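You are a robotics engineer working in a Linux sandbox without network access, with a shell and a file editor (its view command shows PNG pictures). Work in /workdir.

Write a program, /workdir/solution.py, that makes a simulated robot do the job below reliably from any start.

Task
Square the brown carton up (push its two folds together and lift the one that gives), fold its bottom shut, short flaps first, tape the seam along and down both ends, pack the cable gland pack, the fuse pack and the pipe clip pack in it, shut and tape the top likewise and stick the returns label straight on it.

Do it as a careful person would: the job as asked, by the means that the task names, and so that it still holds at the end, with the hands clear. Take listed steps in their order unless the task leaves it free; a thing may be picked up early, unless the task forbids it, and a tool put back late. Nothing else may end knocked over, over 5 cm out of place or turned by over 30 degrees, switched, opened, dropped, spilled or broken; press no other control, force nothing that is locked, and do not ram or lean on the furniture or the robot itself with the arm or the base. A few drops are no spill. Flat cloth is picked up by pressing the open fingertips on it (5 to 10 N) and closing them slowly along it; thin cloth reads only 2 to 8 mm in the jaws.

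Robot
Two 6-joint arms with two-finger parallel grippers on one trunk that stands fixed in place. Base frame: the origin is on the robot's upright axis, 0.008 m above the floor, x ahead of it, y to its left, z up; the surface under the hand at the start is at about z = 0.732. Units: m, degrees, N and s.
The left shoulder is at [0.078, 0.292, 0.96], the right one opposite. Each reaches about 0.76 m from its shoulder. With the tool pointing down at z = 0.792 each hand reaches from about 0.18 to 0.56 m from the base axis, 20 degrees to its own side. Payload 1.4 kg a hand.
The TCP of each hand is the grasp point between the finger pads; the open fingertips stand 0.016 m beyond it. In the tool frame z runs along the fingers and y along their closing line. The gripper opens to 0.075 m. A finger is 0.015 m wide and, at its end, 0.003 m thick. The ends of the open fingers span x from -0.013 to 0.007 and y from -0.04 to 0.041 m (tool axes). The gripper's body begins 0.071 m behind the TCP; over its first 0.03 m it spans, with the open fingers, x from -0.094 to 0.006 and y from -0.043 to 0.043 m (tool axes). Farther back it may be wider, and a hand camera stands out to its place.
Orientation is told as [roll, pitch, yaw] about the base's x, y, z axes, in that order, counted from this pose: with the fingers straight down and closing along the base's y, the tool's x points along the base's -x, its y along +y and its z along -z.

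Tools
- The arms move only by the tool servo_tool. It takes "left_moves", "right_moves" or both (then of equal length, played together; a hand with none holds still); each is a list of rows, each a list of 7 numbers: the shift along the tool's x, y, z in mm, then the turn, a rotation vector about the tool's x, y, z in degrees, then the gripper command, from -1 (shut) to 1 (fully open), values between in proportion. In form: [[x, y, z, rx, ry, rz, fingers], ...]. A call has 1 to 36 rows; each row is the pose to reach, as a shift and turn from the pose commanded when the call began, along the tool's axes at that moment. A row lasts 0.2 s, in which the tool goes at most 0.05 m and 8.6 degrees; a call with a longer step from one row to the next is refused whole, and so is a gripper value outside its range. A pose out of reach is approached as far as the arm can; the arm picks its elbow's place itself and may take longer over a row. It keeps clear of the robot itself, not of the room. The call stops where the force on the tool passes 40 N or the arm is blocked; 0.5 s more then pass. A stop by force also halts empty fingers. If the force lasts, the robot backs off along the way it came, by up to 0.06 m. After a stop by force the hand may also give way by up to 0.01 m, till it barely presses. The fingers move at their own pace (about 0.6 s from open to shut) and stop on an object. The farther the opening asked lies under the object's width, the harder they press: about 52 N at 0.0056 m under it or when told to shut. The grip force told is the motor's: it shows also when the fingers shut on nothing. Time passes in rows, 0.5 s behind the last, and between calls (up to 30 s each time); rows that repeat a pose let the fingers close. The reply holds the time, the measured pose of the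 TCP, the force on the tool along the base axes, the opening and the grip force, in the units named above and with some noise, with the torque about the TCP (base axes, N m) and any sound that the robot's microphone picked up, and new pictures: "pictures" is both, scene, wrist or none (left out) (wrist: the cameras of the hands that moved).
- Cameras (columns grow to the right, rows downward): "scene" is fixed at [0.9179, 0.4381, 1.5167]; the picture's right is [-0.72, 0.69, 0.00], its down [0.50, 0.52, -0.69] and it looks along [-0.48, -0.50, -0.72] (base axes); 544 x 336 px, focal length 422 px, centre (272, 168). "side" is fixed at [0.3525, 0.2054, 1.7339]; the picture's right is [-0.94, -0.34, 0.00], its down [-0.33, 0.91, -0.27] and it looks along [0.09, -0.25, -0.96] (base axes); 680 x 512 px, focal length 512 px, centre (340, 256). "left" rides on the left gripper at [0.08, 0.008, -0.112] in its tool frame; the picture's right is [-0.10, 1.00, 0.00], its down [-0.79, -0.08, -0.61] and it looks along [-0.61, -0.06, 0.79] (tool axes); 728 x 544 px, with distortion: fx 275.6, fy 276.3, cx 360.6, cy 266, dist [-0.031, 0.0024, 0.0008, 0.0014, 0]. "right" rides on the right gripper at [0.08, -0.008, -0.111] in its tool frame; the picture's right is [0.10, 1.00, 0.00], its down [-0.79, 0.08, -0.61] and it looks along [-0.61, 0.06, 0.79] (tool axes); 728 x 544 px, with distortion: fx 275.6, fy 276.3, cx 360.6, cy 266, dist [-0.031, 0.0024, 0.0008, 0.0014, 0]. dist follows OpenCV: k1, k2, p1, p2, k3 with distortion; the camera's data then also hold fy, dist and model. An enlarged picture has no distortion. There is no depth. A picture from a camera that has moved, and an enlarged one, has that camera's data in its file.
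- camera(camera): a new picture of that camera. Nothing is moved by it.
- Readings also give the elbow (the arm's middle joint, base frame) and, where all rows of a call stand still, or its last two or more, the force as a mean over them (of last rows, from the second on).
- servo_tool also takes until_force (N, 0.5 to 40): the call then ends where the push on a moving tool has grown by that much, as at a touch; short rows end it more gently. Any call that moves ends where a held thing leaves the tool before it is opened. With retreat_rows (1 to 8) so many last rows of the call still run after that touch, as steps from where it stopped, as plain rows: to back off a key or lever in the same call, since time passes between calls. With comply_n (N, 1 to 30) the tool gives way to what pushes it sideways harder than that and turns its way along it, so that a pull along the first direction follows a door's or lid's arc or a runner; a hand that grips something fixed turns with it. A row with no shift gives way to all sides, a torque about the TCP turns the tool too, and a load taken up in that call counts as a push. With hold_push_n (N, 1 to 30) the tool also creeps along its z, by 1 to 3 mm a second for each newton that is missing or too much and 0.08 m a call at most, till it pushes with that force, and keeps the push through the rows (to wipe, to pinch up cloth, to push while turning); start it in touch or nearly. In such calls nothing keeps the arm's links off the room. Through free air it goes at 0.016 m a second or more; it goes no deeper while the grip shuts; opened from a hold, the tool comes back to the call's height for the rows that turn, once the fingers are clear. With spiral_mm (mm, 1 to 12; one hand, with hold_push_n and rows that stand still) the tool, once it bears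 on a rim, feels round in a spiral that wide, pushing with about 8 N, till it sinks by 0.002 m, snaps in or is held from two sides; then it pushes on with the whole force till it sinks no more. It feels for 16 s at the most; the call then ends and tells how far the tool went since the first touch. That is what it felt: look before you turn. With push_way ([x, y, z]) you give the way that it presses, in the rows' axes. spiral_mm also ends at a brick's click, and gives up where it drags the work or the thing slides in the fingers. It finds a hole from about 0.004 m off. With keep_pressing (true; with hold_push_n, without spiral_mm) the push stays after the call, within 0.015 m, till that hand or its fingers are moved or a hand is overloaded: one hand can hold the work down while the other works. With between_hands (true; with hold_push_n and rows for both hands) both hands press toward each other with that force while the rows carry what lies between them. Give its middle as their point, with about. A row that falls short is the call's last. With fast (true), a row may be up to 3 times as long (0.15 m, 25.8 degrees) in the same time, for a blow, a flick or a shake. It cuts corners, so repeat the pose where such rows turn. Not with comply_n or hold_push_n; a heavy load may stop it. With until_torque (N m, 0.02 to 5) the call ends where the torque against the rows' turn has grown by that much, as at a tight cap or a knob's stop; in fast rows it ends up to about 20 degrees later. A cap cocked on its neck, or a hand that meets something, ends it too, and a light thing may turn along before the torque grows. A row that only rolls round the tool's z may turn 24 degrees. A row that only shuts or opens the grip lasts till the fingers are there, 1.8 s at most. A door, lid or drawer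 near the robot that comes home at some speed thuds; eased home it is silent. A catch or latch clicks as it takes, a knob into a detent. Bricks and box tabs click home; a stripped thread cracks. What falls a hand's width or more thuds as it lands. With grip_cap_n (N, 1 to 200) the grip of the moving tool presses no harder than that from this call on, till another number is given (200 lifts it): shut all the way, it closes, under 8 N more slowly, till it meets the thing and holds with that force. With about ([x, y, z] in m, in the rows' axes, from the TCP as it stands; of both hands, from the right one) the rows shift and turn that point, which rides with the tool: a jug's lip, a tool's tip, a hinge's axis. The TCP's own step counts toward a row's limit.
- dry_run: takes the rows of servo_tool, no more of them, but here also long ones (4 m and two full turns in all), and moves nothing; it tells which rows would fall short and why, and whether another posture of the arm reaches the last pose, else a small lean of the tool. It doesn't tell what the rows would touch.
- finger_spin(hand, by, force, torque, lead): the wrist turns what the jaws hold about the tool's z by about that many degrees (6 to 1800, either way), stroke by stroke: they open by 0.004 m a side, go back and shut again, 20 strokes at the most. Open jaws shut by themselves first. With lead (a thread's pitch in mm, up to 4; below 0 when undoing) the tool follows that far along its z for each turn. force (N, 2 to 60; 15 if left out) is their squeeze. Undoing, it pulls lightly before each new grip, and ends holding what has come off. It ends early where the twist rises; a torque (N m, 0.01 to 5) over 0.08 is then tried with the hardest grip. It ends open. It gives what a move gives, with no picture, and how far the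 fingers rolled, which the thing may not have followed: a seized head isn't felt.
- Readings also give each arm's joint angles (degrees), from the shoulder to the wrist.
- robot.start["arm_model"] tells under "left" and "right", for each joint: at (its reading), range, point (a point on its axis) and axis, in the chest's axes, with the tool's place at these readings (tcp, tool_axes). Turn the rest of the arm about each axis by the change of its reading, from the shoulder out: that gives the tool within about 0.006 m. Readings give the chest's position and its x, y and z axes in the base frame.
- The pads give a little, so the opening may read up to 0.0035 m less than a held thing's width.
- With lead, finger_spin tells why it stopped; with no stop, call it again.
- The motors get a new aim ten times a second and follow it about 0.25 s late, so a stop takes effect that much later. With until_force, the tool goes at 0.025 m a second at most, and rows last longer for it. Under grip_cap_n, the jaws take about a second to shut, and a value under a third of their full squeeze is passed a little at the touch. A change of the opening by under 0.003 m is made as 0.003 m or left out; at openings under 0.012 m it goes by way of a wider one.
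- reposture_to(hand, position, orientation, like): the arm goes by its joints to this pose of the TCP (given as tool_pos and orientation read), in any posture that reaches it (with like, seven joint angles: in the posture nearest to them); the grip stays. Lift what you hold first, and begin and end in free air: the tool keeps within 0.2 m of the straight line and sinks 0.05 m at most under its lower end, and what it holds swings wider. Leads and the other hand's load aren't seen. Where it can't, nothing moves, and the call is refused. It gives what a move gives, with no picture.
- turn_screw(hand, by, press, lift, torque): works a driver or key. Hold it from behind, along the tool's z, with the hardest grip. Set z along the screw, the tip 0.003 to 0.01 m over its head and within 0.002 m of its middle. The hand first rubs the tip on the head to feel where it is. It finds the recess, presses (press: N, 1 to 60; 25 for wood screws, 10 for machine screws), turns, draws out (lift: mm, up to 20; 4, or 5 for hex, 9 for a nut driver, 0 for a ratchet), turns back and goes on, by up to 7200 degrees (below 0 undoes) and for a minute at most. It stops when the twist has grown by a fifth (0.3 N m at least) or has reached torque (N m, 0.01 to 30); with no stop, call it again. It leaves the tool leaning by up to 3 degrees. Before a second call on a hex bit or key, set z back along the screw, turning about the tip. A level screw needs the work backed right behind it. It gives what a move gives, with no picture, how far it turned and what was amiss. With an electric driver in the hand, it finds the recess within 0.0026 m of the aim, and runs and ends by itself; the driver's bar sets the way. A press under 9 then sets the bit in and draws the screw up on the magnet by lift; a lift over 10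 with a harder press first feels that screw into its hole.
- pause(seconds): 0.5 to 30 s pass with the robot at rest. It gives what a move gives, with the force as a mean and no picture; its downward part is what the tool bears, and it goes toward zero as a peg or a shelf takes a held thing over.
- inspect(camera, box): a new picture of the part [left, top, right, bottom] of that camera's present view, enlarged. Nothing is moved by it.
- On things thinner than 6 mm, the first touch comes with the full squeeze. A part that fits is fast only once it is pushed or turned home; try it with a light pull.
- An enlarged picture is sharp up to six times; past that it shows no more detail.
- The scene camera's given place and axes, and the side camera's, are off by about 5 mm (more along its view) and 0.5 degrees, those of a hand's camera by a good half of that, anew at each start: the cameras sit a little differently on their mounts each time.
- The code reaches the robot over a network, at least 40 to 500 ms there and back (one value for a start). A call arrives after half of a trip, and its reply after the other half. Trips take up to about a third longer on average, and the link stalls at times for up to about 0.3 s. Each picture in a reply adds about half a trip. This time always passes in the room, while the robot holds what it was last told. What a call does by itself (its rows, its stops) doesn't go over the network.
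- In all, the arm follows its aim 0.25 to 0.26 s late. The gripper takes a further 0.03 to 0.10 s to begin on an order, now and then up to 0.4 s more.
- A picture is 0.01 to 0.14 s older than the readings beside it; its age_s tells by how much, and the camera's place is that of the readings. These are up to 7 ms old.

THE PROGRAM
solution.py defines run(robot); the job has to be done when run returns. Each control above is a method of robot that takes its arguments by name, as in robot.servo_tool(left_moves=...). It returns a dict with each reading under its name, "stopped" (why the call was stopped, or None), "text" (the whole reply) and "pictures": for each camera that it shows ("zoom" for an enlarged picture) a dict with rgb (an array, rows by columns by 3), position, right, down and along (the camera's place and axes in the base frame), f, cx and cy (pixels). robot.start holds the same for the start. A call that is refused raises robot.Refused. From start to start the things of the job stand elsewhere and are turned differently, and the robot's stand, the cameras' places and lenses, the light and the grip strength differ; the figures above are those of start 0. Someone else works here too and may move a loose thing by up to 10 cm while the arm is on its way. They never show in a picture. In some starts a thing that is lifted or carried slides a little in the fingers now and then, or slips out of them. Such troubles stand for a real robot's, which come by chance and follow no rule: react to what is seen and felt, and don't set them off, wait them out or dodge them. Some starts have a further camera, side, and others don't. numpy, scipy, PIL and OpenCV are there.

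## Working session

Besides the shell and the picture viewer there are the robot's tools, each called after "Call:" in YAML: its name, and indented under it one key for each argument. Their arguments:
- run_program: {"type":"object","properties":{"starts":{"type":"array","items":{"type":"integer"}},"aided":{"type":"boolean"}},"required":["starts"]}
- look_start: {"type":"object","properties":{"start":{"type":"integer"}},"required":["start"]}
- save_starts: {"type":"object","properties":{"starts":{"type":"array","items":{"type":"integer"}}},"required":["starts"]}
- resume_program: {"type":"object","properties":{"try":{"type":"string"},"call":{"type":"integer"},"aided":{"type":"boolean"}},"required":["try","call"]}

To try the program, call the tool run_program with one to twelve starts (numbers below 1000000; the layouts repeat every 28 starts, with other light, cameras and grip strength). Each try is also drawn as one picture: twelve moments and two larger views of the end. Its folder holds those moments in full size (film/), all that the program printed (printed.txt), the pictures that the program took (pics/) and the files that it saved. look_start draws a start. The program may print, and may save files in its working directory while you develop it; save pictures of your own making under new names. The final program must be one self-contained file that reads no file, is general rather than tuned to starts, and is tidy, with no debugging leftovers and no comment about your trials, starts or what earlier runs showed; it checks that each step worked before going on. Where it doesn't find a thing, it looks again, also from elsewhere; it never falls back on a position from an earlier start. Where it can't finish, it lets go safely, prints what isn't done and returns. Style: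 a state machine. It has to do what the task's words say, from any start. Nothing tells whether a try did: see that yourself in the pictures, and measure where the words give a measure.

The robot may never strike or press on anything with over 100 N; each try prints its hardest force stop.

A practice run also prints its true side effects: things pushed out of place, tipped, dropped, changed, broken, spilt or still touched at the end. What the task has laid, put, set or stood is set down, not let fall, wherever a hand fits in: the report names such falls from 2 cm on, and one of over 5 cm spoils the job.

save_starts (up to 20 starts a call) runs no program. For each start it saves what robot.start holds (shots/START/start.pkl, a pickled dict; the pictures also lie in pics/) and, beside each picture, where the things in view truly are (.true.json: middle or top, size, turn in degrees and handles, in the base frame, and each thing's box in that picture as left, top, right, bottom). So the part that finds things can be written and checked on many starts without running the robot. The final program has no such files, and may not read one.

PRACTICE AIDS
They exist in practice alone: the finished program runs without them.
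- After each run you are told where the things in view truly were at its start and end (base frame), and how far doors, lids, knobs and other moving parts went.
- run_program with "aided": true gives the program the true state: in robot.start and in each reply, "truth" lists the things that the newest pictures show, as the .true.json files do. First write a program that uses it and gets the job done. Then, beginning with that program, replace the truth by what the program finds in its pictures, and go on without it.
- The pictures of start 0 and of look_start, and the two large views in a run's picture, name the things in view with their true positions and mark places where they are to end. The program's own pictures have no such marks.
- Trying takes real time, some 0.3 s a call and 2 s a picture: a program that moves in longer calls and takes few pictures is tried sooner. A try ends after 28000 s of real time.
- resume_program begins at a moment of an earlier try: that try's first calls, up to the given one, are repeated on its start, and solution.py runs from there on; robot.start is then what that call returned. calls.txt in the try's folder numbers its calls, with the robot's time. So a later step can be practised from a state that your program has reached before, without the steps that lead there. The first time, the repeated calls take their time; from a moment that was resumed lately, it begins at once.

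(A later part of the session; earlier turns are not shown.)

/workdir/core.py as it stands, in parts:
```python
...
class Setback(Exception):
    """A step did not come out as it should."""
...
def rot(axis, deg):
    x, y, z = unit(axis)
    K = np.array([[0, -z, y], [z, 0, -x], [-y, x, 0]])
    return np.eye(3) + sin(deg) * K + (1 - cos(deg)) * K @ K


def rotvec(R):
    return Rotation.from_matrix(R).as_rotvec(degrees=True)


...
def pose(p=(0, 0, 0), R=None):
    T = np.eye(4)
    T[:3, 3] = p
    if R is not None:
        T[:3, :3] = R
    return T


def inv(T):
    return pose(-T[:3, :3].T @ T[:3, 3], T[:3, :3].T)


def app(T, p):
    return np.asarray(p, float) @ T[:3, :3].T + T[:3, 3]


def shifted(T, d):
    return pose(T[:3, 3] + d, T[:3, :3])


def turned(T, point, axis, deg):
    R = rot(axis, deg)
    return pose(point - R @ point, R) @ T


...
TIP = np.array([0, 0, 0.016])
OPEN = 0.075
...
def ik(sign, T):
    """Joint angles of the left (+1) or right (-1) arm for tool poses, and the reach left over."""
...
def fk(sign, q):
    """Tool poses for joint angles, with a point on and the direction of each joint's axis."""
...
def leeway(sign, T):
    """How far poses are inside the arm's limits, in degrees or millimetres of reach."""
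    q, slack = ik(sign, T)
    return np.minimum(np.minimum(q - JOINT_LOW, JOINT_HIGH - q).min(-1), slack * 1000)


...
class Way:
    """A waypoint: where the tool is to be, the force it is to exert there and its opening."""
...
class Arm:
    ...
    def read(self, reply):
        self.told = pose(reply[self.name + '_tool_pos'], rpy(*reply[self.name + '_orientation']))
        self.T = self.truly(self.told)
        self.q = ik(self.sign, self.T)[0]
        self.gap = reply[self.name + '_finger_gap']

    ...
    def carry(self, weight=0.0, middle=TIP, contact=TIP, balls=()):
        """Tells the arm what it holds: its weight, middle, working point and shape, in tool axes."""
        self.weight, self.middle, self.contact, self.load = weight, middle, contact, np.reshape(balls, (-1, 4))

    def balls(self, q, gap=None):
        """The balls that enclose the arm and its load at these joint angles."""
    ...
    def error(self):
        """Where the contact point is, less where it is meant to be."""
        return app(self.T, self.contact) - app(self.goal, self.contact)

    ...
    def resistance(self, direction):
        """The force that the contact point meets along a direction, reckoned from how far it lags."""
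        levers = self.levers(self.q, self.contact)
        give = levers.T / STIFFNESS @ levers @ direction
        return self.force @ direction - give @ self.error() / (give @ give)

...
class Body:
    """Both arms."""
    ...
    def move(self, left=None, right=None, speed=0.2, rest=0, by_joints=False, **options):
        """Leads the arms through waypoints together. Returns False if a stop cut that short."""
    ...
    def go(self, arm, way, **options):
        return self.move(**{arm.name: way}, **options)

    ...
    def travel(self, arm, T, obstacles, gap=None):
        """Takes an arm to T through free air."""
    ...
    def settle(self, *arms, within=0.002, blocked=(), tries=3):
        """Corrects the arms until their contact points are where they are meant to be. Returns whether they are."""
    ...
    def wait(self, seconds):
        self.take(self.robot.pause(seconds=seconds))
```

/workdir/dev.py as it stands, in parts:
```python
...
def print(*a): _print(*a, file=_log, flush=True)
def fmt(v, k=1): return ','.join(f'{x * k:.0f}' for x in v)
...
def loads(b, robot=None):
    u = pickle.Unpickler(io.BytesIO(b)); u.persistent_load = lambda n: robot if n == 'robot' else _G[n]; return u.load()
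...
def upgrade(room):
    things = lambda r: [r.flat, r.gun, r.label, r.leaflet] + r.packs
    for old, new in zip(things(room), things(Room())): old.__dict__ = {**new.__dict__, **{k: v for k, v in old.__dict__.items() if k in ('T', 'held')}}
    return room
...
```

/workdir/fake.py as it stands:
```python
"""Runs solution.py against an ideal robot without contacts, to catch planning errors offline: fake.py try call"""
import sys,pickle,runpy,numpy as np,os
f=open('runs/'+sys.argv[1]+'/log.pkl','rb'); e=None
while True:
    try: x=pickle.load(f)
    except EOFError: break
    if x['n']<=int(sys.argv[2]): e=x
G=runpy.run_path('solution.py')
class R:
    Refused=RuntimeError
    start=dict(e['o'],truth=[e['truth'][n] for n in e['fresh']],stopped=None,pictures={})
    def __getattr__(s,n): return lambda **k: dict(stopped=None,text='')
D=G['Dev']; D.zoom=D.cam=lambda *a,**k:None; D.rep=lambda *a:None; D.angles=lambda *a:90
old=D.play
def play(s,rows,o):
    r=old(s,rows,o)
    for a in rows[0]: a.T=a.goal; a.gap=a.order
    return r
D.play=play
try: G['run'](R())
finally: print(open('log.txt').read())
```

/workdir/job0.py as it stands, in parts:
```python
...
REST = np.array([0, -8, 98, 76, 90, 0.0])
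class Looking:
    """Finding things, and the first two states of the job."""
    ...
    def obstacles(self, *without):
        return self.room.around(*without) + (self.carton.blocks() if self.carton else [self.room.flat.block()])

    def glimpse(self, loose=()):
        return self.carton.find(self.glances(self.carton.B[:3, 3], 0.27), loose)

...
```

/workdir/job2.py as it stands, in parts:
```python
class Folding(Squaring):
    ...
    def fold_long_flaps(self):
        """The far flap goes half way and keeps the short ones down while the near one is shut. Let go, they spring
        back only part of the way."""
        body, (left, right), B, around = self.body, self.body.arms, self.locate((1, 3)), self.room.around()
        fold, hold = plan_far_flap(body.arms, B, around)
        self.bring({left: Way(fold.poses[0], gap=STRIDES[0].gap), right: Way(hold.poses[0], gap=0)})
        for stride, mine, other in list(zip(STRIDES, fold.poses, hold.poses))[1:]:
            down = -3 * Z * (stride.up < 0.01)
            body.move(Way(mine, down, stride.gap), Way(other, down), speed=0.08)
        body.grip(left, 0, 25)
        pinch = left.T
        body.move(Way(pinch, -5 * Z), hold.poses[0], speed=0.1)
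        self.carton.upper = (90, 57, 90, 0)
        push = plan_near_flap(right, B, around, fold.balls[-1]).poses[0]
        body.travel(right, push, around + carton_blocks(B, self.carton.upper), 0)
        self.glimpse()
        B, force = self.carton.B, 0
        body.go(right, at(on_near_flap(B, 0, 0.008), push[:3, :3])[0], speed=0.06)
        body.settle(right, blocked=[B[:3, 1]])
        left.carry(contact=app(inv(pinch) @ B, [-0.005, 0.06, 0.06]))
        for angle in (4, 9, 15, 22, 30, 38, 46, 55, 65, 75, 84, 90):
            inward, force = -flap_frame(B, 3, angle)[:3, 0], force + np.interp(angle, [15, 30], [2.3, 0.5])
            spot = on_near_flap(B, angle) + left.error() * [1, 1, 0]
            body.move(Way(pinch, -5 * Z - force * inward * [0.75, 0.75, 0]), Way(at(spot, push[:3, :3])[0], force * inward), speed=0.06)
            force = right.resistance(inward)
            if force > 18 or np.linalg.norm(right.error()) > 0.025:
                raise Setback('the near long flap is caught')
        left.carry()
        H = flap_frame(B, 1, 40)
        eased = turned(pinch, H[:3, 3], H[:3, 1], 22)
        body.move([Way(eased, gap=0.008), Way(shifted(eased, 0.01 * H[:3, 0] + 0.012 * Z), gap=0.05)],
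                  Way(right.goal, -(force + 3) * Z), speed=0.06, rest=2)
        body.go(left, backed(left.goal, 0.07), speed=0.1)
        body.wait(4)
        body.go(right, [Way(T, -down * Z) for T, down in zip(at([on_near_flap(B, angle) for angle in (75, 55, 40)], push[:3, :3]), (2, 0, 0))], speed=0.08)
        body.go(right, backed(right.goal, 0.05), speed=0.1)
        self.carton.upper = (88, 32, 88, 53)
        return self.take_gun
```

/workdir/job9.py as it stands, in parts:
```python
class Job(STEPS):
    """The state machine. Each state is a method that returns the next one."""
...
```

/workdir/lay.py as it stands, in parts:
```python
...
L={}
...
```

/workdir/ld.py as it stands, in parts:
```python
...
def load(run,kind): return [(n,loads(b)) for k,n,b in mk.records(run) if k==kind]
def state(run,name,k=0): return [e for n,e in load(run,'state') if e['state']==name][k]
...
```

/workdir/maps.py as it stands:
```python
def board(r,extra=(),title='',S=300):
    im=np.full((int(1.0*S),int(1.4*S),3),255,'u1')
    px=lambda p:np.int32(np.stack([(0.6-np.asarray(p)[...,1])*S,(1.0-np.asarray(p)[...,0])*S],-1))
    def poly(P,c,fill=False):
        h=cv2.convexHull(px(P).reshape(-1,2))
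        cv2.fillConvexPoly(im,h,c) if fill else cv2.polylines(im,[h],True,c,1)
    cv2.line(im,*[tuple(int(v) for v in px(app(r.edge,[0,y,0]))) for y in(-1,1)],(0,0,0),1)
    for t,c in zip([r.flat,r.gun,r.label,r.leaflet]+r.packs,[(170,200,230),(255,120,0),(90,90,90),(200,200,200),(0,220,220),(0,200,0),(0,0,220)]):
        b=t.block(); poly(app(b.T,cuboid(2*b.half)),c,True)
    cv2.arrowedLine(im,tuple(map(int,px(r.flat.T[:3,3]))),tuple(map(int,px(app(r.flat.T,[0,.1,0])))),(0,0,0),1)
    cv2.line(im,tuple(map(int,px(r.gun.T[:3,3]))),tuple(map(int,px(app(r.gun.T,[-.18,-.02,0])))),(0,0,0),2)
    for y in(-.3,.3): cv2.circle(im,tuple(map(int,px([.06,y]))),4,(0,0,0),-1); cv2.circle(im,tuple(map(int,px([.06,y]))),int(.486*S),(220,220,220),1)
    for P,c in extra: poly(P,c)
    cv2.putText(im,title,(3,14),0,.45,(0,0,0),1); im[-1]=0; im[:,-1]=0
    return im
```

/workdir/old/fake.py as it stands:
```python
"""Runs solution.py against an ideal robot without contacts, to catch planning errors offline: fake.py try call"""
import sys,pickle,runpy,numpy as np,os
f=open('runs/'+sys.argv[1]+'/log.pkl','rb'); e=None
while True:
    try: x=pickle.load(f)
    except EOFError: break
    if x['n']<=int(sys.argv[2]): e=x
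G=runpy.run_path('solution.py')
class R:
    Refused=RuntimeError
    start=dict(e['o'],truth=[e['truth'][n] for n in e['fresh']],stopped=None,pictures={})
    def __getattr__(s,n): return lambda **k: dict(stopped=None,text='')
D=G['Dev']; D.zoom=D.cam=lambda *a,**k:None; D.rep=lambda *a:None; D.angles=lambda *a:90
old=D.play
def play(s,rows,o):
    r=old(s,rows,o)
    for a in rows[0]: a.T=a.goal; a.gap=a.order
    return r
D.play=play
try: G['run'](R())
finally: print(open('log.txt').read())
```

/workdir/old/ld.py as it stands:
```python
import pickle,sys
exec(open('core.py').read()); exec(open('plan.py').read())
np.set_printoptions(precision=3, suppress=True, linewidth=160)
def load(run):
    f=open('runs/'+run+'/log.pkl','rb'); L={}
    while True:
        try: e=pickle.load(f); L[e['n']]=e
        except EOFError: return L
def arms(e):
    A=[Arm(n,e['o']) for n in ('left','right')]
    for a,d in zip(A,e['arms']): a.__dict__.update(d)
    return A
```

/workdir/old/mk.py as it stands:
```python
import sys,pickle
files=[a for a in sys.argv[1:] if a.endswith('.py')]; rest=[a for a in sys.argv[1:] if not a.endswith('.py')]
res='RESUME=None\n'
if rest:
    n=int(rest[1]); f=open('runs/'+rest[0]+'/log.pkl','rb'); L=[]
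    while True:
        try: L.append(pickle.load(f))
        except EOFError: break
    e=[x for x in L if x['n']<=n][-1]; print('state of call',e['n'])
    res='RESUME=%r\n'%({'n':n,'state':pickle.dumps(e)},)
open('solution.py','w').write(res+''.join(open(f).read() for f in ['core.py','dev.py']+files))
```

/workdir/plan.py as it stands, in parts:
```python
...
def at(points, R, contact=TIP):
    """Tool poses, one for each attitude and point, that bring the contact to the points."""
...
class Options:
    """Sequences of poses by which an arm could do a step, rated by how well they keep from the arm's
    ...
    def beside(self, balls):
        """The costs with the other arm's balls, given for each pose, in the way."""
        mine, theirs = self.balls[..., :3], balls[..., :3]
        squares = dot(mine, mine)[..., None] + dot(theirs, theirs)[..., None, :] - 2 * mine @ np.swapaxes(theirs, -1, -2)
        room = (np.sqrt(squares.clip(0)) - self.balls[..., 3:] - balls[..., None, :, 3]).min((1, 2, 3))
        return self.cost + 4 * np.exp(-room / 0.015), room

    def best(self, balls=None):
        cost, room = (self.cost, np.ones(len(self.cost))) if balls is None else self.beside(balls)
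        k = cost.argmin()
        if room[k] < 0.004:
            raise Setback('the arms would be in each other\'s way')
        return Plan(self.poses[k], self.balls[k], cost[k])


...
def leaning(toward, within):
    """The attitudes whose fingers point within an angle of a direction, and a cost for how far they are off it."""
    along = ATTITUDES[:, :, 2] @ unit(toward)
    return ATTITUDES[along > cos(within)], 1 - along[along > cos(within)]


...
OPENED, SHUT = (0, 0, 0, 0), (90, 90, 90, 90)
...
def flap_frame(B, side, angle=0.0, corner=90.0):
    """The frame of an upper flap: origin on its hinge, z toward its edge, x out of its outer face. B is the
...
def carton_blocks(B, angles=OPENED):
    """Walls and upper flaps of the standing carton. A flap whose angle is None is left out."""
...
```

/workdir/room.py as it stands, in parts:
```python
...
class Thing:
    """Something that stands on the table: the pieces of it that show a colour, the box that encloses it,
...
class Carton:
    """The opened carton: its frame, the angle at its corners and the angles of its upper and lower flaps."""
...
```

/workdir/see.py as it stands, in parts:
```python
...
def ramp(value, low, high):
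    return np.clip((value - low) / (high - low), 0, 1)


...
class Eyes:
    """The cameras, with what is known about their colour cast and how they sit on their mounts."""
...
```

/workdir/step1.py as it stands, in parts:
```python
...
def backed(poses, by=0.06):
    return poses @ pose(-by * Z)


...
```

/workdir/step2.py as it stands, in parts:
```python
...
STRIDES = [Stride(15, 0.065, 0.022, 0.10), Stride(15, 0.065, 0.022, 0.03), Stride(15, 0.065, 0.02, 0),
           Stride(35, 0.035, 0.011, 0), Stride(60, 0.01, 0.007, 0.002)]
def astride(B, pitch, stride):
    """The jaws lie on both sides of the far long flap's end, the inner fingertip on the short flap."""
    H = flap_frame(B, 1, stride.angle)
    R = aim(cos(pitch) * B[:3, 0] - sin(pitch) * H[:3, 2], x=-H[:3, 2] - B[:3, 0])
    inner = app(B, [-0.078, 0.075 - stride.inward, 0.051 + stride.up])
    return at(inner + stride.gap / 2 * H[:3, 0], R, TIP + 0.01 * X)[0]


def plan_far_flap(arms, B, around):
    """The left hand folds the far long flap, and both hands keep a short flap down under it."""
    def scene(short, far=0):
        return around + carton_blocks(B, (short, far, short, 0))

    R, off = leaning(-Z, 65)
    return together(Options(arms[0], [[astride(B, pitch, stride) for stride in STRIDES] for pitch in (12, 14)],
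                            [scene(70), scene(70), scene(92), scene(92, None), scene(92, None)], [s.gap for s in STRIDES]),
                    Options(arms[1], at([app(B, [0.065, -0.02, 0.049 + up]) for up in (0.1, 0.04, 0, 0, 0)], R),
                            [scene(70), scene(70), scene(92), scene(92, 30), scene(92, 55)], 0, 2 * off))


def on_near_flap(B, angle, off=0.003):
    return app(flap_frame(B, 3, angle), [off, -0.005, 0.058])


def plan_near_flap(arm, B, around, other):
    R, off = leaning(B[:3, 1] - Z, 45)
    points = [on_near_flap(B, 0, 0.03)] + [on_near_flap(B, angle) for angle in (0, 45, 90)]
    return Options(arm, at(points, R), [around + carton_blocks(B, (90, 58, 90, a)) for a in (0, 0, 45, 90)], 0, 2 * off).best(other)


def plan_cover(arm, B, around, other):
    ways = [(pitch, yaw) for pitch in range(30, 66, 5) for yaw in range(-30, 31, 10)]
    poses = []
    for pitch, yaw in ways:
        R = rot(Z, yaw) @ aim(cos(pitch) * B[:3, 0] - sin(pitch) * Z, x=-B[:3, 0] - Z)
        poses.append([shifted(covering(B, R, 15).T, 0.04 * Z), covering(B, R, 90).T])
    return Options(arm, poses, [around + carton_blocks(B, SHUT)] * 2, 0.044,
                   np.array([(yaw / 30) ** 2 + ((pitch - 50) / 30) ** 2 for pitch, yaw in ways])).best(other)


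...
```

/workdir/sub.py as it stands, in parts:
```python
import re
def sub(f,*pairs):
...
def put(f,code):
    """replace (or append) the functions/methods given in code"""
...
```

Call:
resume_program:
  try: "069_start47"
  call: 139
  aided: true

```text
start 47: the program ran to its end; ended at 354 s after 54 calls; force stops 0; side effects: pk carton back is still touched; pk carton left bottom is still touched; pk gun is still touched; picture: runs/071_start47/film.png
truly, at the start (base frame, m): brown carton middle [0.483, -0.108, 0.741], turned -93.0 degrees; cable gland pack middle [0.333, 0.147, 0.759], turned -81.0 degrees; brown carton inside top [0.438, -0.106, 0.818], turned -93.0 degrees; fuse pack middle [0.45, 0.123, 0.749], turned -141.0 degrees; pipe clip pack middle [0.387, 0.307, 0.758], turned -129.0 degrees; returns label middle [0.557, 0.201, 0.814], turned -91.0 degrees; brown carton left bottom flap middle [0.399, -0.069, 0.747], turned to 0.0 degrees (shut 90.0, open 0.0); brown carton front bottom flap middle [0.394, -0.104, 0.741], turned to 0.0 degrees (shut 90.0, open 0.0); brown carton back bottom flap middle [0.387, -0.254, 0.75], turned to 0.0 degrees (shut 90.0, open 0.0); brown carton left wall middle [0.484, -0.073, 0.747], turned to 2.0 degrees (shut 90.0, open 0.0); brown carton right bottom flap middle [0.389, -0.289, 0.744], turned to -0.0 degrees (shut 90.0, open 0.0); brown carton back wall middle [0.476, -0.258, 0.75], turned to 178.0 degrees (shut 90.0, open 0.0); brown carton right wall middle [0.474, -0.293, 0.744], turned to 2.0 degrees (shut 90.0, open 0.0); brown carton left top flap middle [0.569, -0.077, 0.747], turned to 0.0 degrees (shut 90.0, open 0.0); brown carton front top flap middle [0.571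, -0.112, 0.741], turned to 0.0 degrees (shut 90.0, open 0.0); brown carton back top flap middle [0.565, -0.262, 0.75], turned to 0.0 degrees (shut 90.0, open 0.0)
truly, at the end (base frame, m): brown carton middle [0.346, -0.264, 0.866], turned -30.0 degrees; cable gland pack middle [0.333, 0.147, 0.759], turned -81.0 degrees; brown carton inside top [0.384, -0.198, 0.91], turned -30.0 degrees; fuse pack middle [0.45, 0.123, 0.749], turned -141.0 degrees; pipe clip pack middle [0.387, 0.307, 0.758], turned -129.0 degrees; returns label middle [0.557, 0.201, 0.814], turned -91.0 degrees; brown carton left bottom flap middle [0.323, -0.163, 0.913], turned to 88.7 degrees (shut 90.0, open 0.0); blue tape gun middle [0.402, -0.544, 0.784], turned 38.0 degrees; brown carton back bottom flap middle [0.418, -0.151, 0.949], turned to 31.0 degrees (shut 90.0, open 0.0); brown carton left wall middle [0.29, -0.142, 0.866], turned to 87.6 degrees (shut 90.0, open 0.0); brown carton back wall middle [0.428, -0.134, 0.866], turned to 92.4 degrees (shut 90.0, open 0.0); brown carton front bottom flap middle [0.36, -0.238, 0.941], turned to 50.3 degrees (shut 90.0, open 0.0); brown carton left top flap middle [0.29, -0.142, 0.781], turned to -0.0 degrees (shut 90.0, open 0.0); brown carton right bottom flap middle [0.451, -0.235, 0.914], turned to 88.1 degrees (shut 90.0, open 0.0); brown carton back top flap middle [0.429, -0.133, 0.777], turned to -1.3 degrees (shut 90.0, open 0.0); brown carton right wall middle [0.484, -0.255, 0.866], turned to 87.6 degrees (shut 90.0, open 0.0)
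truly, parts that move: brown carton left bottom flap turns from 90 (shut) to 0 (open) degrees: 0 at the start, 0 to 91.3 on the way, 88.7 at the end; brown carton front bottom flap turns from 90 (shut) to 0 (open) degrees: 0 at the start, 0 to 90.3 on the way, 50.3 at the end; brown carton back bottom flap turns from 90 (shut) to 0 (open) degrees: 0 at the start, -1.3 to 55.7 on the way, 31 at the end; brown carton left wall turns from 90 (shut) to 0 (open) degrees: 2 at the start, 2 to 89.6 on the way, 87.6 at the end; brown carton right bottom flap turns from 90 (shut) to 0 (open) degrees: -0 at the start, -0 to 97.8 on the way, 88.1 at the end; brown carton back wall turns from 90 (shut) to 0 (open) degrees: 178 at the start, 90.4 to 178 on the way, 92.4 at the end; brown carton right wall turns from 90 (shut) to 0 (open) degrees: 2 at the start, 2 to 89.6 on the way, 87.6 at the end; brown carton left top flap turns from 90 (shut) to 0 (open) degrees: 0 at the start, 0 to 0 on the way, -0 at the end
```

```bash
cd /workdir && ./lg 071_47 152 zz eF | cut -c1-5500
```

```text
~ 155 carton True 3 share 0.86 424,-139,865 y-46.9 c87 90,57,90,0 w87 bb55 ft2 lb91 rb89 @428,-142,867 y-47 t90 | 156 fold_long_flaps r1,0,-1 F0,0,0 | 157 l-3,-2,-3 F-3,0,-5 r2,0,-0 F2,2,-0 fb6 | 158 l-4,-3,-2 F-3,-1,-5 r4,0,1 F4,3,-2 fb9 | 159 l-3,-3,-2 F-5,-1,-5 r2,1,-2 F4,4,-1 fb12 @429,-141,867 | 160 l-4,-3,-2 F-4,-2,-5 r0,-2,-4 F6,5,-4 bb56 fb16 @430,-140,867 | 161 l-3,-2,-2 F-4,-3,-5 r-5,-4,-10 F6,6,-4 fb20 | 162 l-4,-4,-1 F-6,-5,-5 r-4,-2,-15 F6,6,-5 fb35 | 163 l-4,-4,-2 F-6,-5,-5 r-5,-2,-14 F7,7,-9 fb44 | 164 l1,4,-3 F-1,-2,-5 r-6,-5,-7 F6,5,-7 bt3 fb41 @434,-136,866 y-46 | 165 l11,17,-4 F-4,0,-5 r-1,-6,2 F6,6,-8 bt10 fb42 ft-4 @446,-125,866 y-43 | 166 l17,26,-5 F-5,-1,-5 r-1,-9,2 F6,6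,-8 bt13 fb61 ft-6 @454,-116,865 y-41 t91 | 167 l17,26,-5 F-5,0,-4 r1,-8,1 F4,5,-7 bt14 fb83 | 168 l9,16,-3 F1,-3,-6 r8,-1,7 F1,2,-6 w88 bt6 fb86 @444,-126,866 y-43 t90 | 169 l-2,0,-1 F4,-3,-2 r2,-1,-4 F0,0,-7 w87 bb31 bt-2 fb90 ft3 lb90 rb90 @433,-140,866 | 170 l0,1,0 F-4,3,1 | 172 r1,3,2 F-3,-3,3 w88 fb51 ft2 lb89 rb88 @408,-162,866 y-40 | 173 r-1,1,1 F-3,-3,5 fb50 @406,-164,866 | = 173 take_gun 68s wall 88 bbf=31 fbf=50 ftf=2 lbf=89 rbf=88 @406,-164,866 y-40 t90 | ~ 176 tape gun True 2 share 0.96 ('426,-522', 39) ('403,-547,768', 39.0) | 177 fetch r1,-2,1 F1,0,-1 | 178 r0,0,-0 F1,0,-1 | 179 grip r-1,2,-2 F0,0,-1 | 180 fetch r-1,4,-2 F0,0,-0 | ~ 181 hold ('-2,0,3', '0,1,0', '398,-543,786') ('402,-544,784', 1) | = 181 cover 81s wall 88 bbf=31 fbf=50 lbf=89 rbf=88 @406,-164,866 y-40 t90 | ~ 184 carton True 3 share 0.83 401,-162,865 y-39.4 c87 88,31,88,60 | 186 cover l-2,0,-1 F0,-1,-1 | 187 l-4,3,-8 F1,-3,-3 @404,-165,866 y-39 | 188 settle l-1,1,-9 F1,-2,-2 @404,-166,866 | 189 cover l-5,0,-12 F1,-2,-3 bb33 @396,-178,866 y-36 | 190 settle l-3,1,-16 F1,-2,-2 @395,-179,866 y-35 | 191 cover l-6,11,-31 F0,-3,-5 bb32 @388,-189,866 y-31 | 192 settle l-7,7,-41 F0,-2,-3 bb31 @387,-198,866 y-30 | 193 l-7,6,-42 F0,-2,-4 @387,-199,866 | !SETBACK 193 the long flaps do not shut ['cover:1817'] | = end 193 107s wall 88 bbf=31 fbf=50 lbf=89 rbf=88 @387,-199,866 y-30 t90
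```

```bash
cd /workdir && python3 - <<'E'
from sub import *
import re
sub('step2.py',"[-0.078, 0.075 - stride.inward, 0.051 + stride.up]","[-0.084, 0.075 - stride.inward, 0.048 + stride.up]","R, TIP + 0.01 * X)[0]","R, TIP + 0.007 * X)[0]","for pitch in (12, 14)","for pitch in (9, 11)")
s=open('step2.py').read()
s=re.sub(r'def on_near_flap.*?(?=def plan_cover)','''def on_long_flap(B, side, angle, off=0.002):
    return app(flap_frame(B, side, angle), [off, 0.045 if side == 1 else -0.005, 0.058])


def plan_push(arm, carton, side, around, other):
    """A fingertip shuts a long flap."""
    B, angles = carton.B, np.linspace(carton.upper[side], 90, 3)[[0, 0, 1, 2]]
    R, off = leaning(-flap_frame(B, side, angles[2] - 10)[:3, 0], 55)
    points = [on_long_flap(B, side, *place) for place in zip(angles, (0.03, 0.002, 0.002, 0.002))]
    scenes = [around + carton_blocks(B, np.where(np.arange(4) == side, angle, carton.upper)) for angle in angles]
    return Options(arm, at(points, R), scenes, 0, 2 * off).best(other.balls(other.q)[None])


''',s,flags=re.S)
open('step2.py','w').write(s)
put('step2.py','''
def covering(B, R, angle, force=0.0):
    """Two fingertips, one on each long flap."""
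    _, y, z = app(flap_frame(pose(), 1, angle), [0.002, 0, 0.055])
    return Way(at(app(B, [-0.06, 0, z]), R, TIP + 0.007 * X)[0], -force * Z, min(OPEN, 2 * y / abs(R[:, 1] @ B[:3, 1])))
''')
sub('step2.py','shifted(covering(B, R, 15).T, 0.04 * Z)','shifted(covering(B, R, 45).T, 0.05 * Z)')
s=open('job2.py').read()
s=re.sub(r"        push = plan_near_flap.*","""        left.carry(contact=app(inv(pinch) @ B, [-0.005, 0.06, 0.06]))
        force = self.shut_flap(right, 3, 0.75)
        left.carry()
        H = flap_frame(B, 1, 40)
        eased = turned(pinch, H[:3, 3], H[:3, 1], 22)
        body.move([Way(eased, gap=0.008), Way(shifted(eased, 0.01 * H[:3, 0] + 0.012 * Z), gap=0.05)],
                  Way(right.goal, -(force + 4) * Z), speed=0.06, rest=2)
        body.go(left, backed(left.goal, 0.07), speed=0.1)
        self.carton.upper = (90, 32, 90, 90)
        self.shut_flap(left, 1, 0.4)
        body.wait(5)
        body.move(*([shifted(arm.T, on_long_flap(B, side, 52, off) - on_long_flap(B, side, 90)) for off in (0.005, 0.04)]
                    for arm, side in ((left, 1), (right, 3))), speed=0.06)
        self.carton.upper = (88, 52, 88, 52)
        return self.take_gun

    def shut_flap(self, arm, side, share):
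        \"\"\"A fingertip shuts a long flap with the force that this is found to take, which is returned. The other
        hand, which is on the carton, takes a share of that force and tells how the carton gives way.\"\"\"
        body, carton, other, around = self.body, self.carton, self.body.other(arm), self.room.around()
        T = plan_push(arm, carton, side, around, other).poses[0]
        body.travel(arm, T, around + carton_blocks(carton.B, carton.upper), 0)
        self.glimpse()
        B, R, first = carton.B, T[:3, :3], carton.upper[side]
        force, down, before = 0, other.force, other.error()
        body.go(arm, at(on_long_flap(B, side, first, 0.008), R)[0], speed=0.06)
        body.settle(arm, tries=1)
        for turn in (4, 9, 15, 22, 30, 38, 47, 58, 69, 80, 90):
            if first + turn <= 90:
                inward, force = -flap_frame(B, side, first + turn)[:3, 0], force + np.interp(turn, [22, 38], [2.3, 0.7])
                spot = on_long_flap(B, side, first + turn) + (other.error() - before) * [1, 1, 0]
                body.move(**{arm.name: Way(at(spot, R)[0], force * inward),
                             other.name: Way(other.goal, down - share * force * inward * [1, 1, 0])}, speed=0.06)
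                force = arm.resistance(inward)
                if force > 18 or np.linalg.norm(arm.error()) > 0.025:
                    raise Setback('a long flap is caught')
        return force
""",s,flags=re.S)
open('job2.py','w').write(s)
s=open('job3.py').read()
s=re.sub(r"        first = covering.*?(?=        self.carton.upper = SHUT)","""        body.travel(arm, shifted(covering(B, R, 45).T, 0.05 * Z), self.obstacles(), OPEN)
        body.go(arm, covering(B, R, 40), speed=0.08)
        body.settle(arm, tries=1)
        force = 0
        for angle in (52, 60, 68, 76, 84, 90):
            body.go(arm, covering(B, R, angle, force + 2.5), speed=0.06, rest=1)
            force = min(20, arm.resistance(-Z))
        if abs(arm.error()[2]) > 0.008:
            raise Setback('the long flaps do not shut')
""",s,flags=re.S)
open('job3.py','w').write(s)
E
python3 mk.py 069_start47 fold_long_flaps
```

```text
resume 069_start47 139
```

Call:
resume_program:
  try: "069_start47"
  call: 139
  aided: true

```text
start 47: the program ran to its end; ended at 274 s after 4 calls; force stops 0; side effects: none; picture: runs/072_start47/film.png
truly, at the start (base frame, m): brown carton middle [0.483, -0.108, 0.741], turned -93.0 degrees; cable gland pack middle [0.333, 0.147, 0.759], turned -81.0 degrees; brown carton inside top [0.438, -0.106, 0.818], turned -93.0 degrees; fuse pack middle [0.45, 0.123, 0.749], turned -141.0 degrees; pipe clip pack middle [0.387, 0.307, 0.758], turned -129.0 degrees; returns label middle [0.557, 0.201, 0.814], turned -91.0 degrees; brown carton left bottom flap middle [0.399, -0.069, 0.747], turned to 0.0 degrees (shut 90.0, open 0.0); brown carton front bottom flap middle [0.394, -0.104, 0.741], turned to 0.0 degrees (shut 90.0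, open 0.0); brown carton back bottom flap middle [0.387, -0.254, 0.75], turned to 0.0 degrees (shut 90.0, open 0.0); brown carton left wall middle [0.484, -0.073, 0.747], turned to 2.0 degrees (shut 90.0, open 0.0); brown carton right bottom flap middle [0.389, -0.289, 0.744], turned to -0.0 degrees (shut 90.0, open 0.0); brown carton back wall middle [0.476, -0.258, 0.75], turned to 178.0 degrees (shut 90.0, open 0.0); brown carton right wall middle [0.474, -0.293, 0.744], turned to 2.0 degrees (shut 90.0, open 0.0); brown carton left top flap middle [0.569, -0.077, 0.747], turned to 0.0 degrees (shut 90.0, open 0.0); brown carton front top flap middle [0.571, -0.112, 0.741], turned to 0.0 degrees (shut 90.0, open 0.0); brown carton back top flap middle [0.565, -0.262, 0.75], turned to 0.0 degrees (shut 90.0, open 0.0)
truly, at the end (base frame, m): brown carton middle [0.373, -0.184, 0.866], turned -50.0 degrees; cable gland pack middle [0.333, 0.147, 0.759], turned -81.0 degrees; brown carton inside top [0.432, -0.135, 0.91], turned -50.0 degrees; fuse pack middle [0.45, 0.123, 0.749], turned -141.0 degrees; pipe clip pack middle [0.387, 0.307, 0.758], turned -129.0 degrees; returns label middle [0.557, 0.201, 0.814], turned -91.0 degrees; brown carton front bottom flap middle [0.373, -0.184, 0.955], turned to 0.1 degrees (shut 90.0, open 0.0); brown carton left bottom flap middle [0.383, -0.076, 0.928], turned to 65.4 degrees (shut 90.0, open 0.0); brown carton right bottom flap middle [0.482, -0.194, 0.928], turned to 66.1 degrees (shut 90.0, open 0.0); brown carton back bottom flap middle [0.492, -0.085, 0.955], turned to -1.3 degrees (shut 90.0, open 0.0); brown carton left wall middle [0.361, -0.049, 0.866], turned to 89.6 degrees (shut 90.0, open 0.0); brown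 carton right wall middle [0.504, -0.221, 0.866], turned to 89.6 degrees (shut 90.0, open 0.0); brown carton back wall middle [0.492, -0.086, 0.866], turned to 90.4 degrees (shut 90.0, open 0.0); brown carton left top flap middle [0.361, -0.049, 0.781], turned to -0.0 degrees (shut 90.0, open 0.0); brown carton right top flap middle [0.504, -0.221, 0.781], turned to -0.0 degrees (shut 90.0, open 0.0); brown carton front top flap middle [0.373, -0.183, 0.777], turned to 0.9 degrees (shut 90.0, open 0.0)
truly, parts that move: brown carton left bottom flap turns from 90 (shut) to 0 (open) degrees: 0 at the start, 0 to 65.4 on the way, 65.4 at the end; brown carton front bottom flap turns from 90 (shut) to 0 (open) degrees: 0 at the start, 0 to 0.1 on the way, 0.1 at the end; brown carton back bottom flap turns from 90 (shut) to 0 (open) degrees: 0 at the start, -1.3 to 0 on the way, -1.3 at the end; brown carton left wall turns from 90 (shut) to 0 (open) degrees: 2 at the start, 2 to 89.6 on the way, 89.6 at the end; brown carton right bottom flap turns from 90 (shut) to 0 (open) degrees: -0 at the start, -0 to 66.1 on the way, 66.1 at the end; brown carton back wall turns from 90 (shut) to 0 (open) degrees: 178 at the start, 90.4 to 178 on the way, 90.4 at the end; brown carton right wall turns from 90 (shut) to 0 (open) degrees: 2 at the start, 2 to 89.6 on the way, 89.6 at the end; brown carton left top flap turns from 90 (shut) to 0 (open) degrees: 0 at the start, 0 to 0 on the way, -0 at the end
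```

```bash
cd /workdir && ./lg 072_47 146 zz eF | cut -c1-6500
```

```text
(no output)
```

```bash
cd /workdir && tail -2 runs/072_start47/log.txt | cut -c1-200; mv fake.py old/; cat > dry.py <<'E'
"""dry.py RUN state [as] | dry.py L[,L..]|all [dz] : run the job with perfect arms and eyes"""
import os; os.environ['OMP_NUM_THREADS']='1'
exec(open('ld.py').read())
OUT=[]
def play(s,rows,options):
    for a in rows[0]:
        a.T=a.told=a.goal; a.command=rows[-1][a][0]; a.q=ik(a.sign,a.T)[0]
        a.gap=max(a.order,getattr(a,'width',0))
        if a.order>0.011: a.width=0; a.gap=a.order
        l=leeway(a.sign,np.array([r[a][0] for r in rows])).min()
        if l<0.01: OUT.append('reach(%s %s %.0f)'%([f for f in traceback.extract_stack() if f.name not in ('play','move','go')][-1].name,a.name[0],l))
    s.heard='rip snap'; return True
Body.play=play; Body.wait=lambda s,t:None
def grip(s,arm,gap,cap=200):
    f=sys._getframe(1).f_locals; arm.order=gap
    arm.width=(f['load'].width if 'load' in f else 0.004) if gap==0 else 0; arm.gap=max(gap,arm.width); return arm.gap
Body.grip=grip
Eyes.view=lambda *a,**k:None; Eyes.close_ups=lambda *a:[]; Looking.glances=lambda *a:[]
Carton.find=Thing.find=lambda *a,**k:True; Thing.find_hold=lambda s,*a:s.held
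if os.path.exists('drystub.py'): exec(open('drystub.py').read())
def go(job,name,until=()):
    OUT.clear(); st=getattr(job,name); t=time.time()
    try:
        while st and st.__name__ not in until: name=st.__name__; st=st()
        r='ok'
    except Setback as e: r='SETBACK %s %s'%(e,[f.name for f in traceback.extract_tb(e.__traceback__)][1:])
    return '%s %s %.0fs %s'%(name,r,time.time()-t,' '.join(dict.fromkeys(OUT)))
def fresh(L,dz=0):
    class R: start=pickle.load(open(glob.glob('shots/*/start.pkl')[0],'rb'))
    job=Job(R); job.room=room=upgrade(loads(open('lay.pkl','rb').read())[L]); dz=0.737+dz-room.z; room.z+=dz
    for t in [room.flat,room.gun,room.label,room.leaflet]+room.packs: t.T=shifted(t.T,dz*Z)
    for a in job.body.arms: a.goal=a.T=a.told=a.command=fk(a.sign,REST)[0]; a.q=REST
    return job
def one(a):
    try: return '%d %s'%(a[0],go(fresh(*a),'arrange'))
    except Exception: return '%d %s'%(a[0],traceback.format_exc()[-700:])
if __name__=='__main__' and len(sys.argv)>1:
    A=sys.argv[1:]
    if '_' in A[0]:
        job=state(A[0],A[1].split('#')[0],int((A[1]+'#0').split('#')[1]))['job']; upgrade(job.room)
        for a in job.body.arms: a.width=a.gap*(a.order==0)
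        print(go(job,A[-1].split('#')[0]))
    else:
        import multiprocessing as mp
        with mp.Pool() as p: print('\n'.join(p.map(one,[(L,float((A+[0])[1])) for L in (range(28) if A[0]=='all' else map(int,A[0].split(',')))],1)))
E
nproc; grep -n "lay.pkl" lay.py maps.py | cut -c1-160; python3 dry.py 069_start47 fold_long_flaps; python3 - <<'E'
exec(open('ld.py').read())
j=state('069_start47','fold_long_flaps')['job']; B=j.carton.B
for p in (6,9,12):
    P=np.array([astride(B,p,s) for s in STRIDES]); print(p,leeway(1,P).round(0),ik(1,P)[0][[0,-1]].round(0).tolist())
E
```

```text
!SETBACK 143 the left arm has no room ['fold_long_flaps:1702', 'plan_far_flap:1295', '__init__:489']
= end 143 4s wall 90 lbf=65 rbf=66 @432,-135,866 y-50 t90
2
lay.py:22:open('lay.pkl','wb').write(dumps(L))
fold_long_flaps SETBACK the left arm has no room ['fold_long_flaps', 'plan_far_flap', '__init__'] 0s 
6 [41. 31. 22. 18.  9.] [[39.0, 0.0, 134.0, -38.0, 83.0, -16.0], [50.0, 28.0, 145.0, -79.0, 97.0, -60.0]]
9 [44. 36. 29. 24. 12.] [[40.0, -0.0, 131.0, -32.0, 84.0, -16.0], [51.0, 27.0, 143.0, -76.0, 101.0, -59.0]]
12 [47. 38. 36. 30. 16.] [[40.0, -1.0, 128.0, -26.0, 86.0, -16.0], [52.0, 26.0, 142.0, -72.0, 105.0, -59.0]]
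```

```bash
cd /workdir && python3 - <<'E'
from sub import *
sub('step2.py',"""[[astride(B, pitch, stride) for stride in STRIDES] for pitch in (9, 11)],
                            [scene(70), scene(70), scene(92), scene(92, None), scene(92, None)], [s.gap""","""[[astride(B, 10, stride) for stride in STRIDES]], [around] * 5, [s.gap""")
E
python3 dry.py 069_start47 fold_long_flaps; python3 mk.py 069_start47 fold_long_flaps
```

```text
cut ok 1s 
resume 069_start47 139
```

Call:
resume_program:
  try: "069_start47"
  call: 139
  aided: true

```text
start 47: the program ran to its end; ended at 309 s after 25 calls; force stops 0; side effects: pk carton back bottom is still touched; pk carton front bottom is still touched; picture: runs/073_start47/film.png
truly, at the start (base frame, m): brown carton middle [0.483, -0.108, 0.741], turned -93.0 degrees; cable gland pack middle [0.333, 0.147, 0.759], turned -81.0 degrees; brown carton inside top [0.438, -0.106, 0.818], turned -93.0 degrees; fuse pack middle [0.45, 0.123, 0.749], turned -141.0 degrees; pipe clip pack middle [0.387, 0.307, 0.758], turned -129.0 degrees; returns label middle [0.557, 0.201, 0.814], turned -91.0 degrees; brown carton left bottom flap middle [0.399, -0.069, 0.747], turned to 0.0 degrees (shut 90.0, open 0.0); brown carton front bottom flap middle [0.394, -0.104, 0.741], turned to 0.0 degrees (shut 90.0, open 0.0); brown carton back bottom flap middle [0.387, -0.254, 0.75], turned to 0.0 degrees (shut 90.0, open 0.0); brown carton left wall middle [0.484, -0.073, 0.747], turned to 2.0 degrees (shut 90.0, open 0.0); brown carton right bottom flap middle [0.389, -0.289, 0.744], turned to -0.0 degrees (shut 90.0, open 0.0); brown carton back wall middle [0.476, -0.258, 0.75], turned to 178.0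 degrees (shut 90.0, open 0.0); brown carton right wall middle [0.474, -0.293, 0.744], turned to 2.0 degrees (shut 90.0, open 0.0); brown carton left top flap middle [0.569, -0.077, 0.747], turned to 0.0 degrees (shut 90.0, open 0.0); brown carton front top flap middle [0.571, -0.112, 0.741], turned to 0.0 degrees (shut 90.0, open 0.0); brown carton back top flap middle [0.565, -0.262, 0.75], turned to 0.0 degrees (shut 90.0, open 0.0)
truly, at the end (base frame, m): brown carton middle [0.414, -0.201, 0.867], turned -33.0 degrees; cable gland pack middle [0.333, 0.147, 0.759], turned -81.0 degrees; brown carton inside top [0.456, -0.136, 0.912], turned -33.0 degrees; fuse pack middle [0.45, 0.123, 0.749], turned -141.0 degrees; pipe clip pack middle [0.387, 0.307, 0.758], turned -129.0 degrees; returns label middle [0.557, 0.201, 0.814], turned -91.0 degrees; brown carton front bottom flap middle [0.414, -0.198, 0.956], turned to 2.4 degrees (shut 90.0, open 0.0); brown carton left bottom flap middle [0.396, -0.098, 0.917], turned to 83.6 degrees (shut 90.0, open 0.0); brown carton left wall middle [0.366, -0.076, 0.866], turned to 87.5 degrees (shut 90.0, open 0.0); brown carton back bottom flap middle [0.489, -0.097, 0.946], turned to 42.5 degrees (shut 90.0, open 0.0); brown carton back wall middle [0.504, -0.076, 0.867], turned to 92.5 degrees (shut 90.0, open 0.0); brown carton right bottom flap middle [0.521, -0.177, 0.916], turned to 88.5 degrees (shut 90.0, open 0.0); brown carton front top flap middle [0.417, -0.199, 0.778], turned to 4.8 degrees (shut 90.0, open 0.0); brown carton left top flap middle [0.367, -0.077, 0.781], turned to -0.0 degrees (shut 90.0, open 0.0); brown carton back top flap middle [0.505, -0.076, 0.779], turned to -0.7 degrees (shut 90.0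, open 0.0); brown carton right wall middle [0.552, -0.2, 0.869], turned to 87.5 degrees (shut 90.0, open 0.0)
truly, parts that move: brown carton left bottom flap turns from 90 (shut) to 0 (open) degrees: 0 at the start, 0 to 89.8 on the way, 83.6 at the end; brown carton front bottom flap turns from 90 (shut) to 0 (open) degrees: 0 at the start, -0.3 to 2.4 on the way, 2.4 at the end; brown carton back bottom flap turns from 90 (shut) to 0 (open) degrees: 0 at the start, -1.3 to 42.5 on the way, 42.5 at the end; brown carton left wall turns from 90 (shut) to 0 (open) degrees: 2 at the start, 2 to 89.6 on the way, 87.5 at the end; brown carton right bottom flap turns from 90 (shut) to 0 (open) degrees: -0 at the start, -0 to 96.4 on the way, 88.5 at the end; brown carton back wall turns from 90 (shut) to 0 (open) degrees: 178 at the start, 90.4 to 178 on the way, 92.5 at the end; brown carton right wall turns from 90 (shut) to 0 (open) degrees: 2 at the start, 2 to 89.6 on the way, 87.5 at the end; brown carton left top flap turns from 90 (shut) to 0 (open) degrees: 0 at the start, 0 to 0 on the way, -0 at the end
```

```bash
cd /workdir && ./lg 073_47 146 zz eF | cut -c1-7500
```

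```text
146 fold_long_flaps l1,1,-1 F2,-2,-1 r1,0,-1 F0,0,1 w90 lb65 rb66 @432,-135,866 y-50 t90 | 147 l-2,1,-1 F3,-2,-4 r-2,0,-5 F0,0,-2 w88 lb86 rb96 @434,-136,866 | 148 l2,4,-2 F-3,2,-1 r-2,0,-5 F0,0,-2 bb6 lb90 @434,-137,866 y-51 | 149 l2,3,7 F-5,3,-1 r-4,-4,-5 F1,0,-3 w87 bb23 ft2 lb76 @432,-143,867 y-49 t89 | 150 grip l1,2,8 F-4,3,-2 bb25 lb78 @432,-145,868 t88 | 151 fold_long_flaps l-2,2,-5 F0,1,-4 r-1,-1,0 F0,0,0 bb27 ft3 lb79 @433,-144,866 y-47 t90 | ~ 155 carton True 3 share 0.77 429,-140,865 y-46.5 c87 90,57,90,0 bb30 lb80 @434,-143,866 | 156 shut_flap r0,0,-3 F0,0,0 bb31 | 157 settle r0,0,1 F-1,-1,1 bb33 ft2 lb81 | 158 shut_flap l-5,-1,-6 F-3,1,-4 r4,1,2 F1,1,0 bb35 lb82 @445,-140,866 y-42 | 159 l-6,-1,-6 F-3,0,-4 r5,1,3 F2,2,0 @447,-140,867 y-41 | 160 l-6,-2,-6 F-3,-1,-4 r2,-1,-1 F3,3,-0 bb36 rb94 @450,-139,867 y-40 | 161 l-8,-4,-6 F-5,-1,-4 r3,-2,-3 F4,5,-2 bb38 rb88 @458,-136,867 y-35 | 162 l-9,-5,-6 F-4,-2,-4 r1,-4,-8 F5,5,-3 bb39 fb2 lb83 @460,-136,868 y-34 | 163 l-10,-7,-7 F-6,-3,-4 r-5,-7,-19 F5,6,-3 w88 bb41 @461,-135,868 | 164 l-15,-13,-7 F-7,-4,-4 r-19,-9,-39 F5,7,-6 bb42 ft5 lb84 @459,-138,867 y-33 | !SETBACK 164 a long flap is caught ['fold_long_flaps:1711', 'shut_flap:1745'] | = end 164 40s wall 88 bbf=42 fbf=2 ftf=5 lbf=84 rbf=88 @459,-138,867 y-33 t90
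```

```bash
cd /workdir && python3 - <<'E'
exec(open('ld.py').read())
for run,ns in (('071_start47',range(147,153)),('073_start47',range(147,158))):
    B=state(run,'fold_long_flaps')['job'].carton.B
    for n,e in load(run,'move'):
        if n in ns:
            a=e['arms'][0]; T=e['truth']; R=rot(Z,-T['brown carton']['yaw']-1.2)@a.T[:3,:3]
            roll=np.degrees(np.arcsin(abs(R[2,1])))
            print(n,T['brown carton back bottom flap']['now'],T['brown carton left bottom flap']['now'],'gap %.1f roll %.0f'%(a.gap*1000,roll),'z',R[:,2].round(2),'tip',fmt(app(inv(B)@a.T,TIP+.007*X),1000),fmt(rotvec(a.goal[:3,:3].T@a.T[:3,:3])))
E
```

```text
147 -1.3 88.6 gap 64.8 roll 14 z [ 0.97  0.06 -0.25] tip -80,85,55 0,1,-1
148 6.6 90.5 gap 35.2 roll 34 z [ 0.97  0.12 -0.22] tip -80,82,57 -0,1,-1
149 47.2 90.2 gap 10.6 roll 58 z [ 0.97  0.18 -0.14] tip -80,72,53 1,1,-2
150 55.5 90.7 gap 3.2 roll 58 z [ 0.97  0.18 -0.14] tip -80,71,50 1,1,-2
151 55.4 90.7 gap 3.2 roll 56 z [ 0.98  0.16 -0.15] tip -81,70,47 0,0,-1
152 55.3 90.8 gap 3.2 roll 56 z [ 0.98  0.16 -0.15] tip -82,70,47 0,0,-1
147 -1.3 85.9 gap 64.8 roll 14 z [ 0.98  0.04 -0.17] tip -85,88,55 0,0,-1
148 5.6 89.8 gap 34.8 roll 34 z [ 0.98  0.13 -0.14] tip -84,84,56 -1,1,-1
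149 23.2 76.5 gap 16.8 roll 53 z [ 0.99  0.15 -0.05] tip -84,76,60 -2,-0,-7
150 25.2 77.8 gap 16.6 roll 55 z [ 0.99  0.14 -0.05] tip -84,74,62 -2,-1,-5
151 26.8 78.8 gap 14.8 roll 53 z [ 0.99  0.11 -0.06] tip -87,74,57 0,1,-2
152 28.9 79.6 gap 13.6 roll 52 z [ 0.99  0.11 -0.06] tip -87,74,57 0,1,-3
156 31.3 80.5 gap 12.4 roll 52 z [ 0.99  0.11 -0.06] tip -87,73,57 0,0,-3
157 33.1 81.0 gap 11.4 roll 52 z [ 0.99  0.11 -0.06] tip -87,73,56 0,0,-3
```

```bash
cd /workdir && python3 - <<'E'
from sub import *
sub('step2.py',"[-0.084, 0.075","[-0.078, 0.075","astride(B, 10, stride)","astride(B, 14, stride)")
put('step2.py','''
def plan_free(arm, B, around, other):
    """A fingertip presses the left short flap down, since its edge has caught the far flap."""
    R, off = leaning(-Z, 50)
    return Options(arm, at([app(B, [-0.048, -0.025, z]) for z in (0.15, 0.047)], R),
                   [around + carton_blocks(B, (88, 30, None, 0))] * 2, 0, off).best(other.balls(other.q)[None])
''')
sub('job2.py','''        body.grip(left, 0, 25)
        pinch = left.T
        body.move(Way(pinch, -5 * Z), hold.poses[0], speed=0.1)
''','''        if body.grip(left, 0, 30) > 0.007:
            body.go(right, hold.poses[0], speed=0.1)
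            hold = plan_free(right, B, around, left)
            body.travel(right, hold.poses[0], self.obstacles())
            body.go(right, [hold.poses[1], Way(hold.poses[1], -7 * Z)], speed=0.06, rest=5)
            if left.gap > 0.007:
                raise Setback('the far long flap is caught')
        pinch = left.T
        body.move(Way(pinch, -5 * Z), hold.poses[0], speed=0.1)
''','''        force = self.shut_flap(right, 3, 0.75)
        left.carry()
        H = flap_frame(B, 1, 40)
        eased = turned(pinch, H[:3, 3], H[:3, 1], 22)
        body.move([Way(eased, gap=0.008), Way(shifted(eased, 0.01 * H[:3, 0] + 0.012 * Z), gap=0.05)],
''','''        force = self.shut_flap(right, 3, 0.75, lambda angle: turned(pinch, app(pinch, TIP + 0.012 * X), B[:3, 0], -20 * ramp(angle, 25, 60)))
        left.carry()
        body.move([Way(left.T, gap=0.008), Way(shifted(left.T, 0.008 * B[:3, 1] + 0.018 * Z), gap=0.05)],
''',"self.shut_flap(left, 1, 0.4)","self.shut_flap(left, 1, 0.4, lambda angle: right.goal)","def shut_flap(self, arm, side, share):","def shut_flap(self, arm, side, share, beside):","Way(other.goal, down -","Way(beside(first + turn), down -")
E
python3 dry.py 069_start47 fold_long_flaps; python3 mk.py 069_start47 fold_long_flaps
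```

```text
cut ok 1s 
resume 069_start47 139
```

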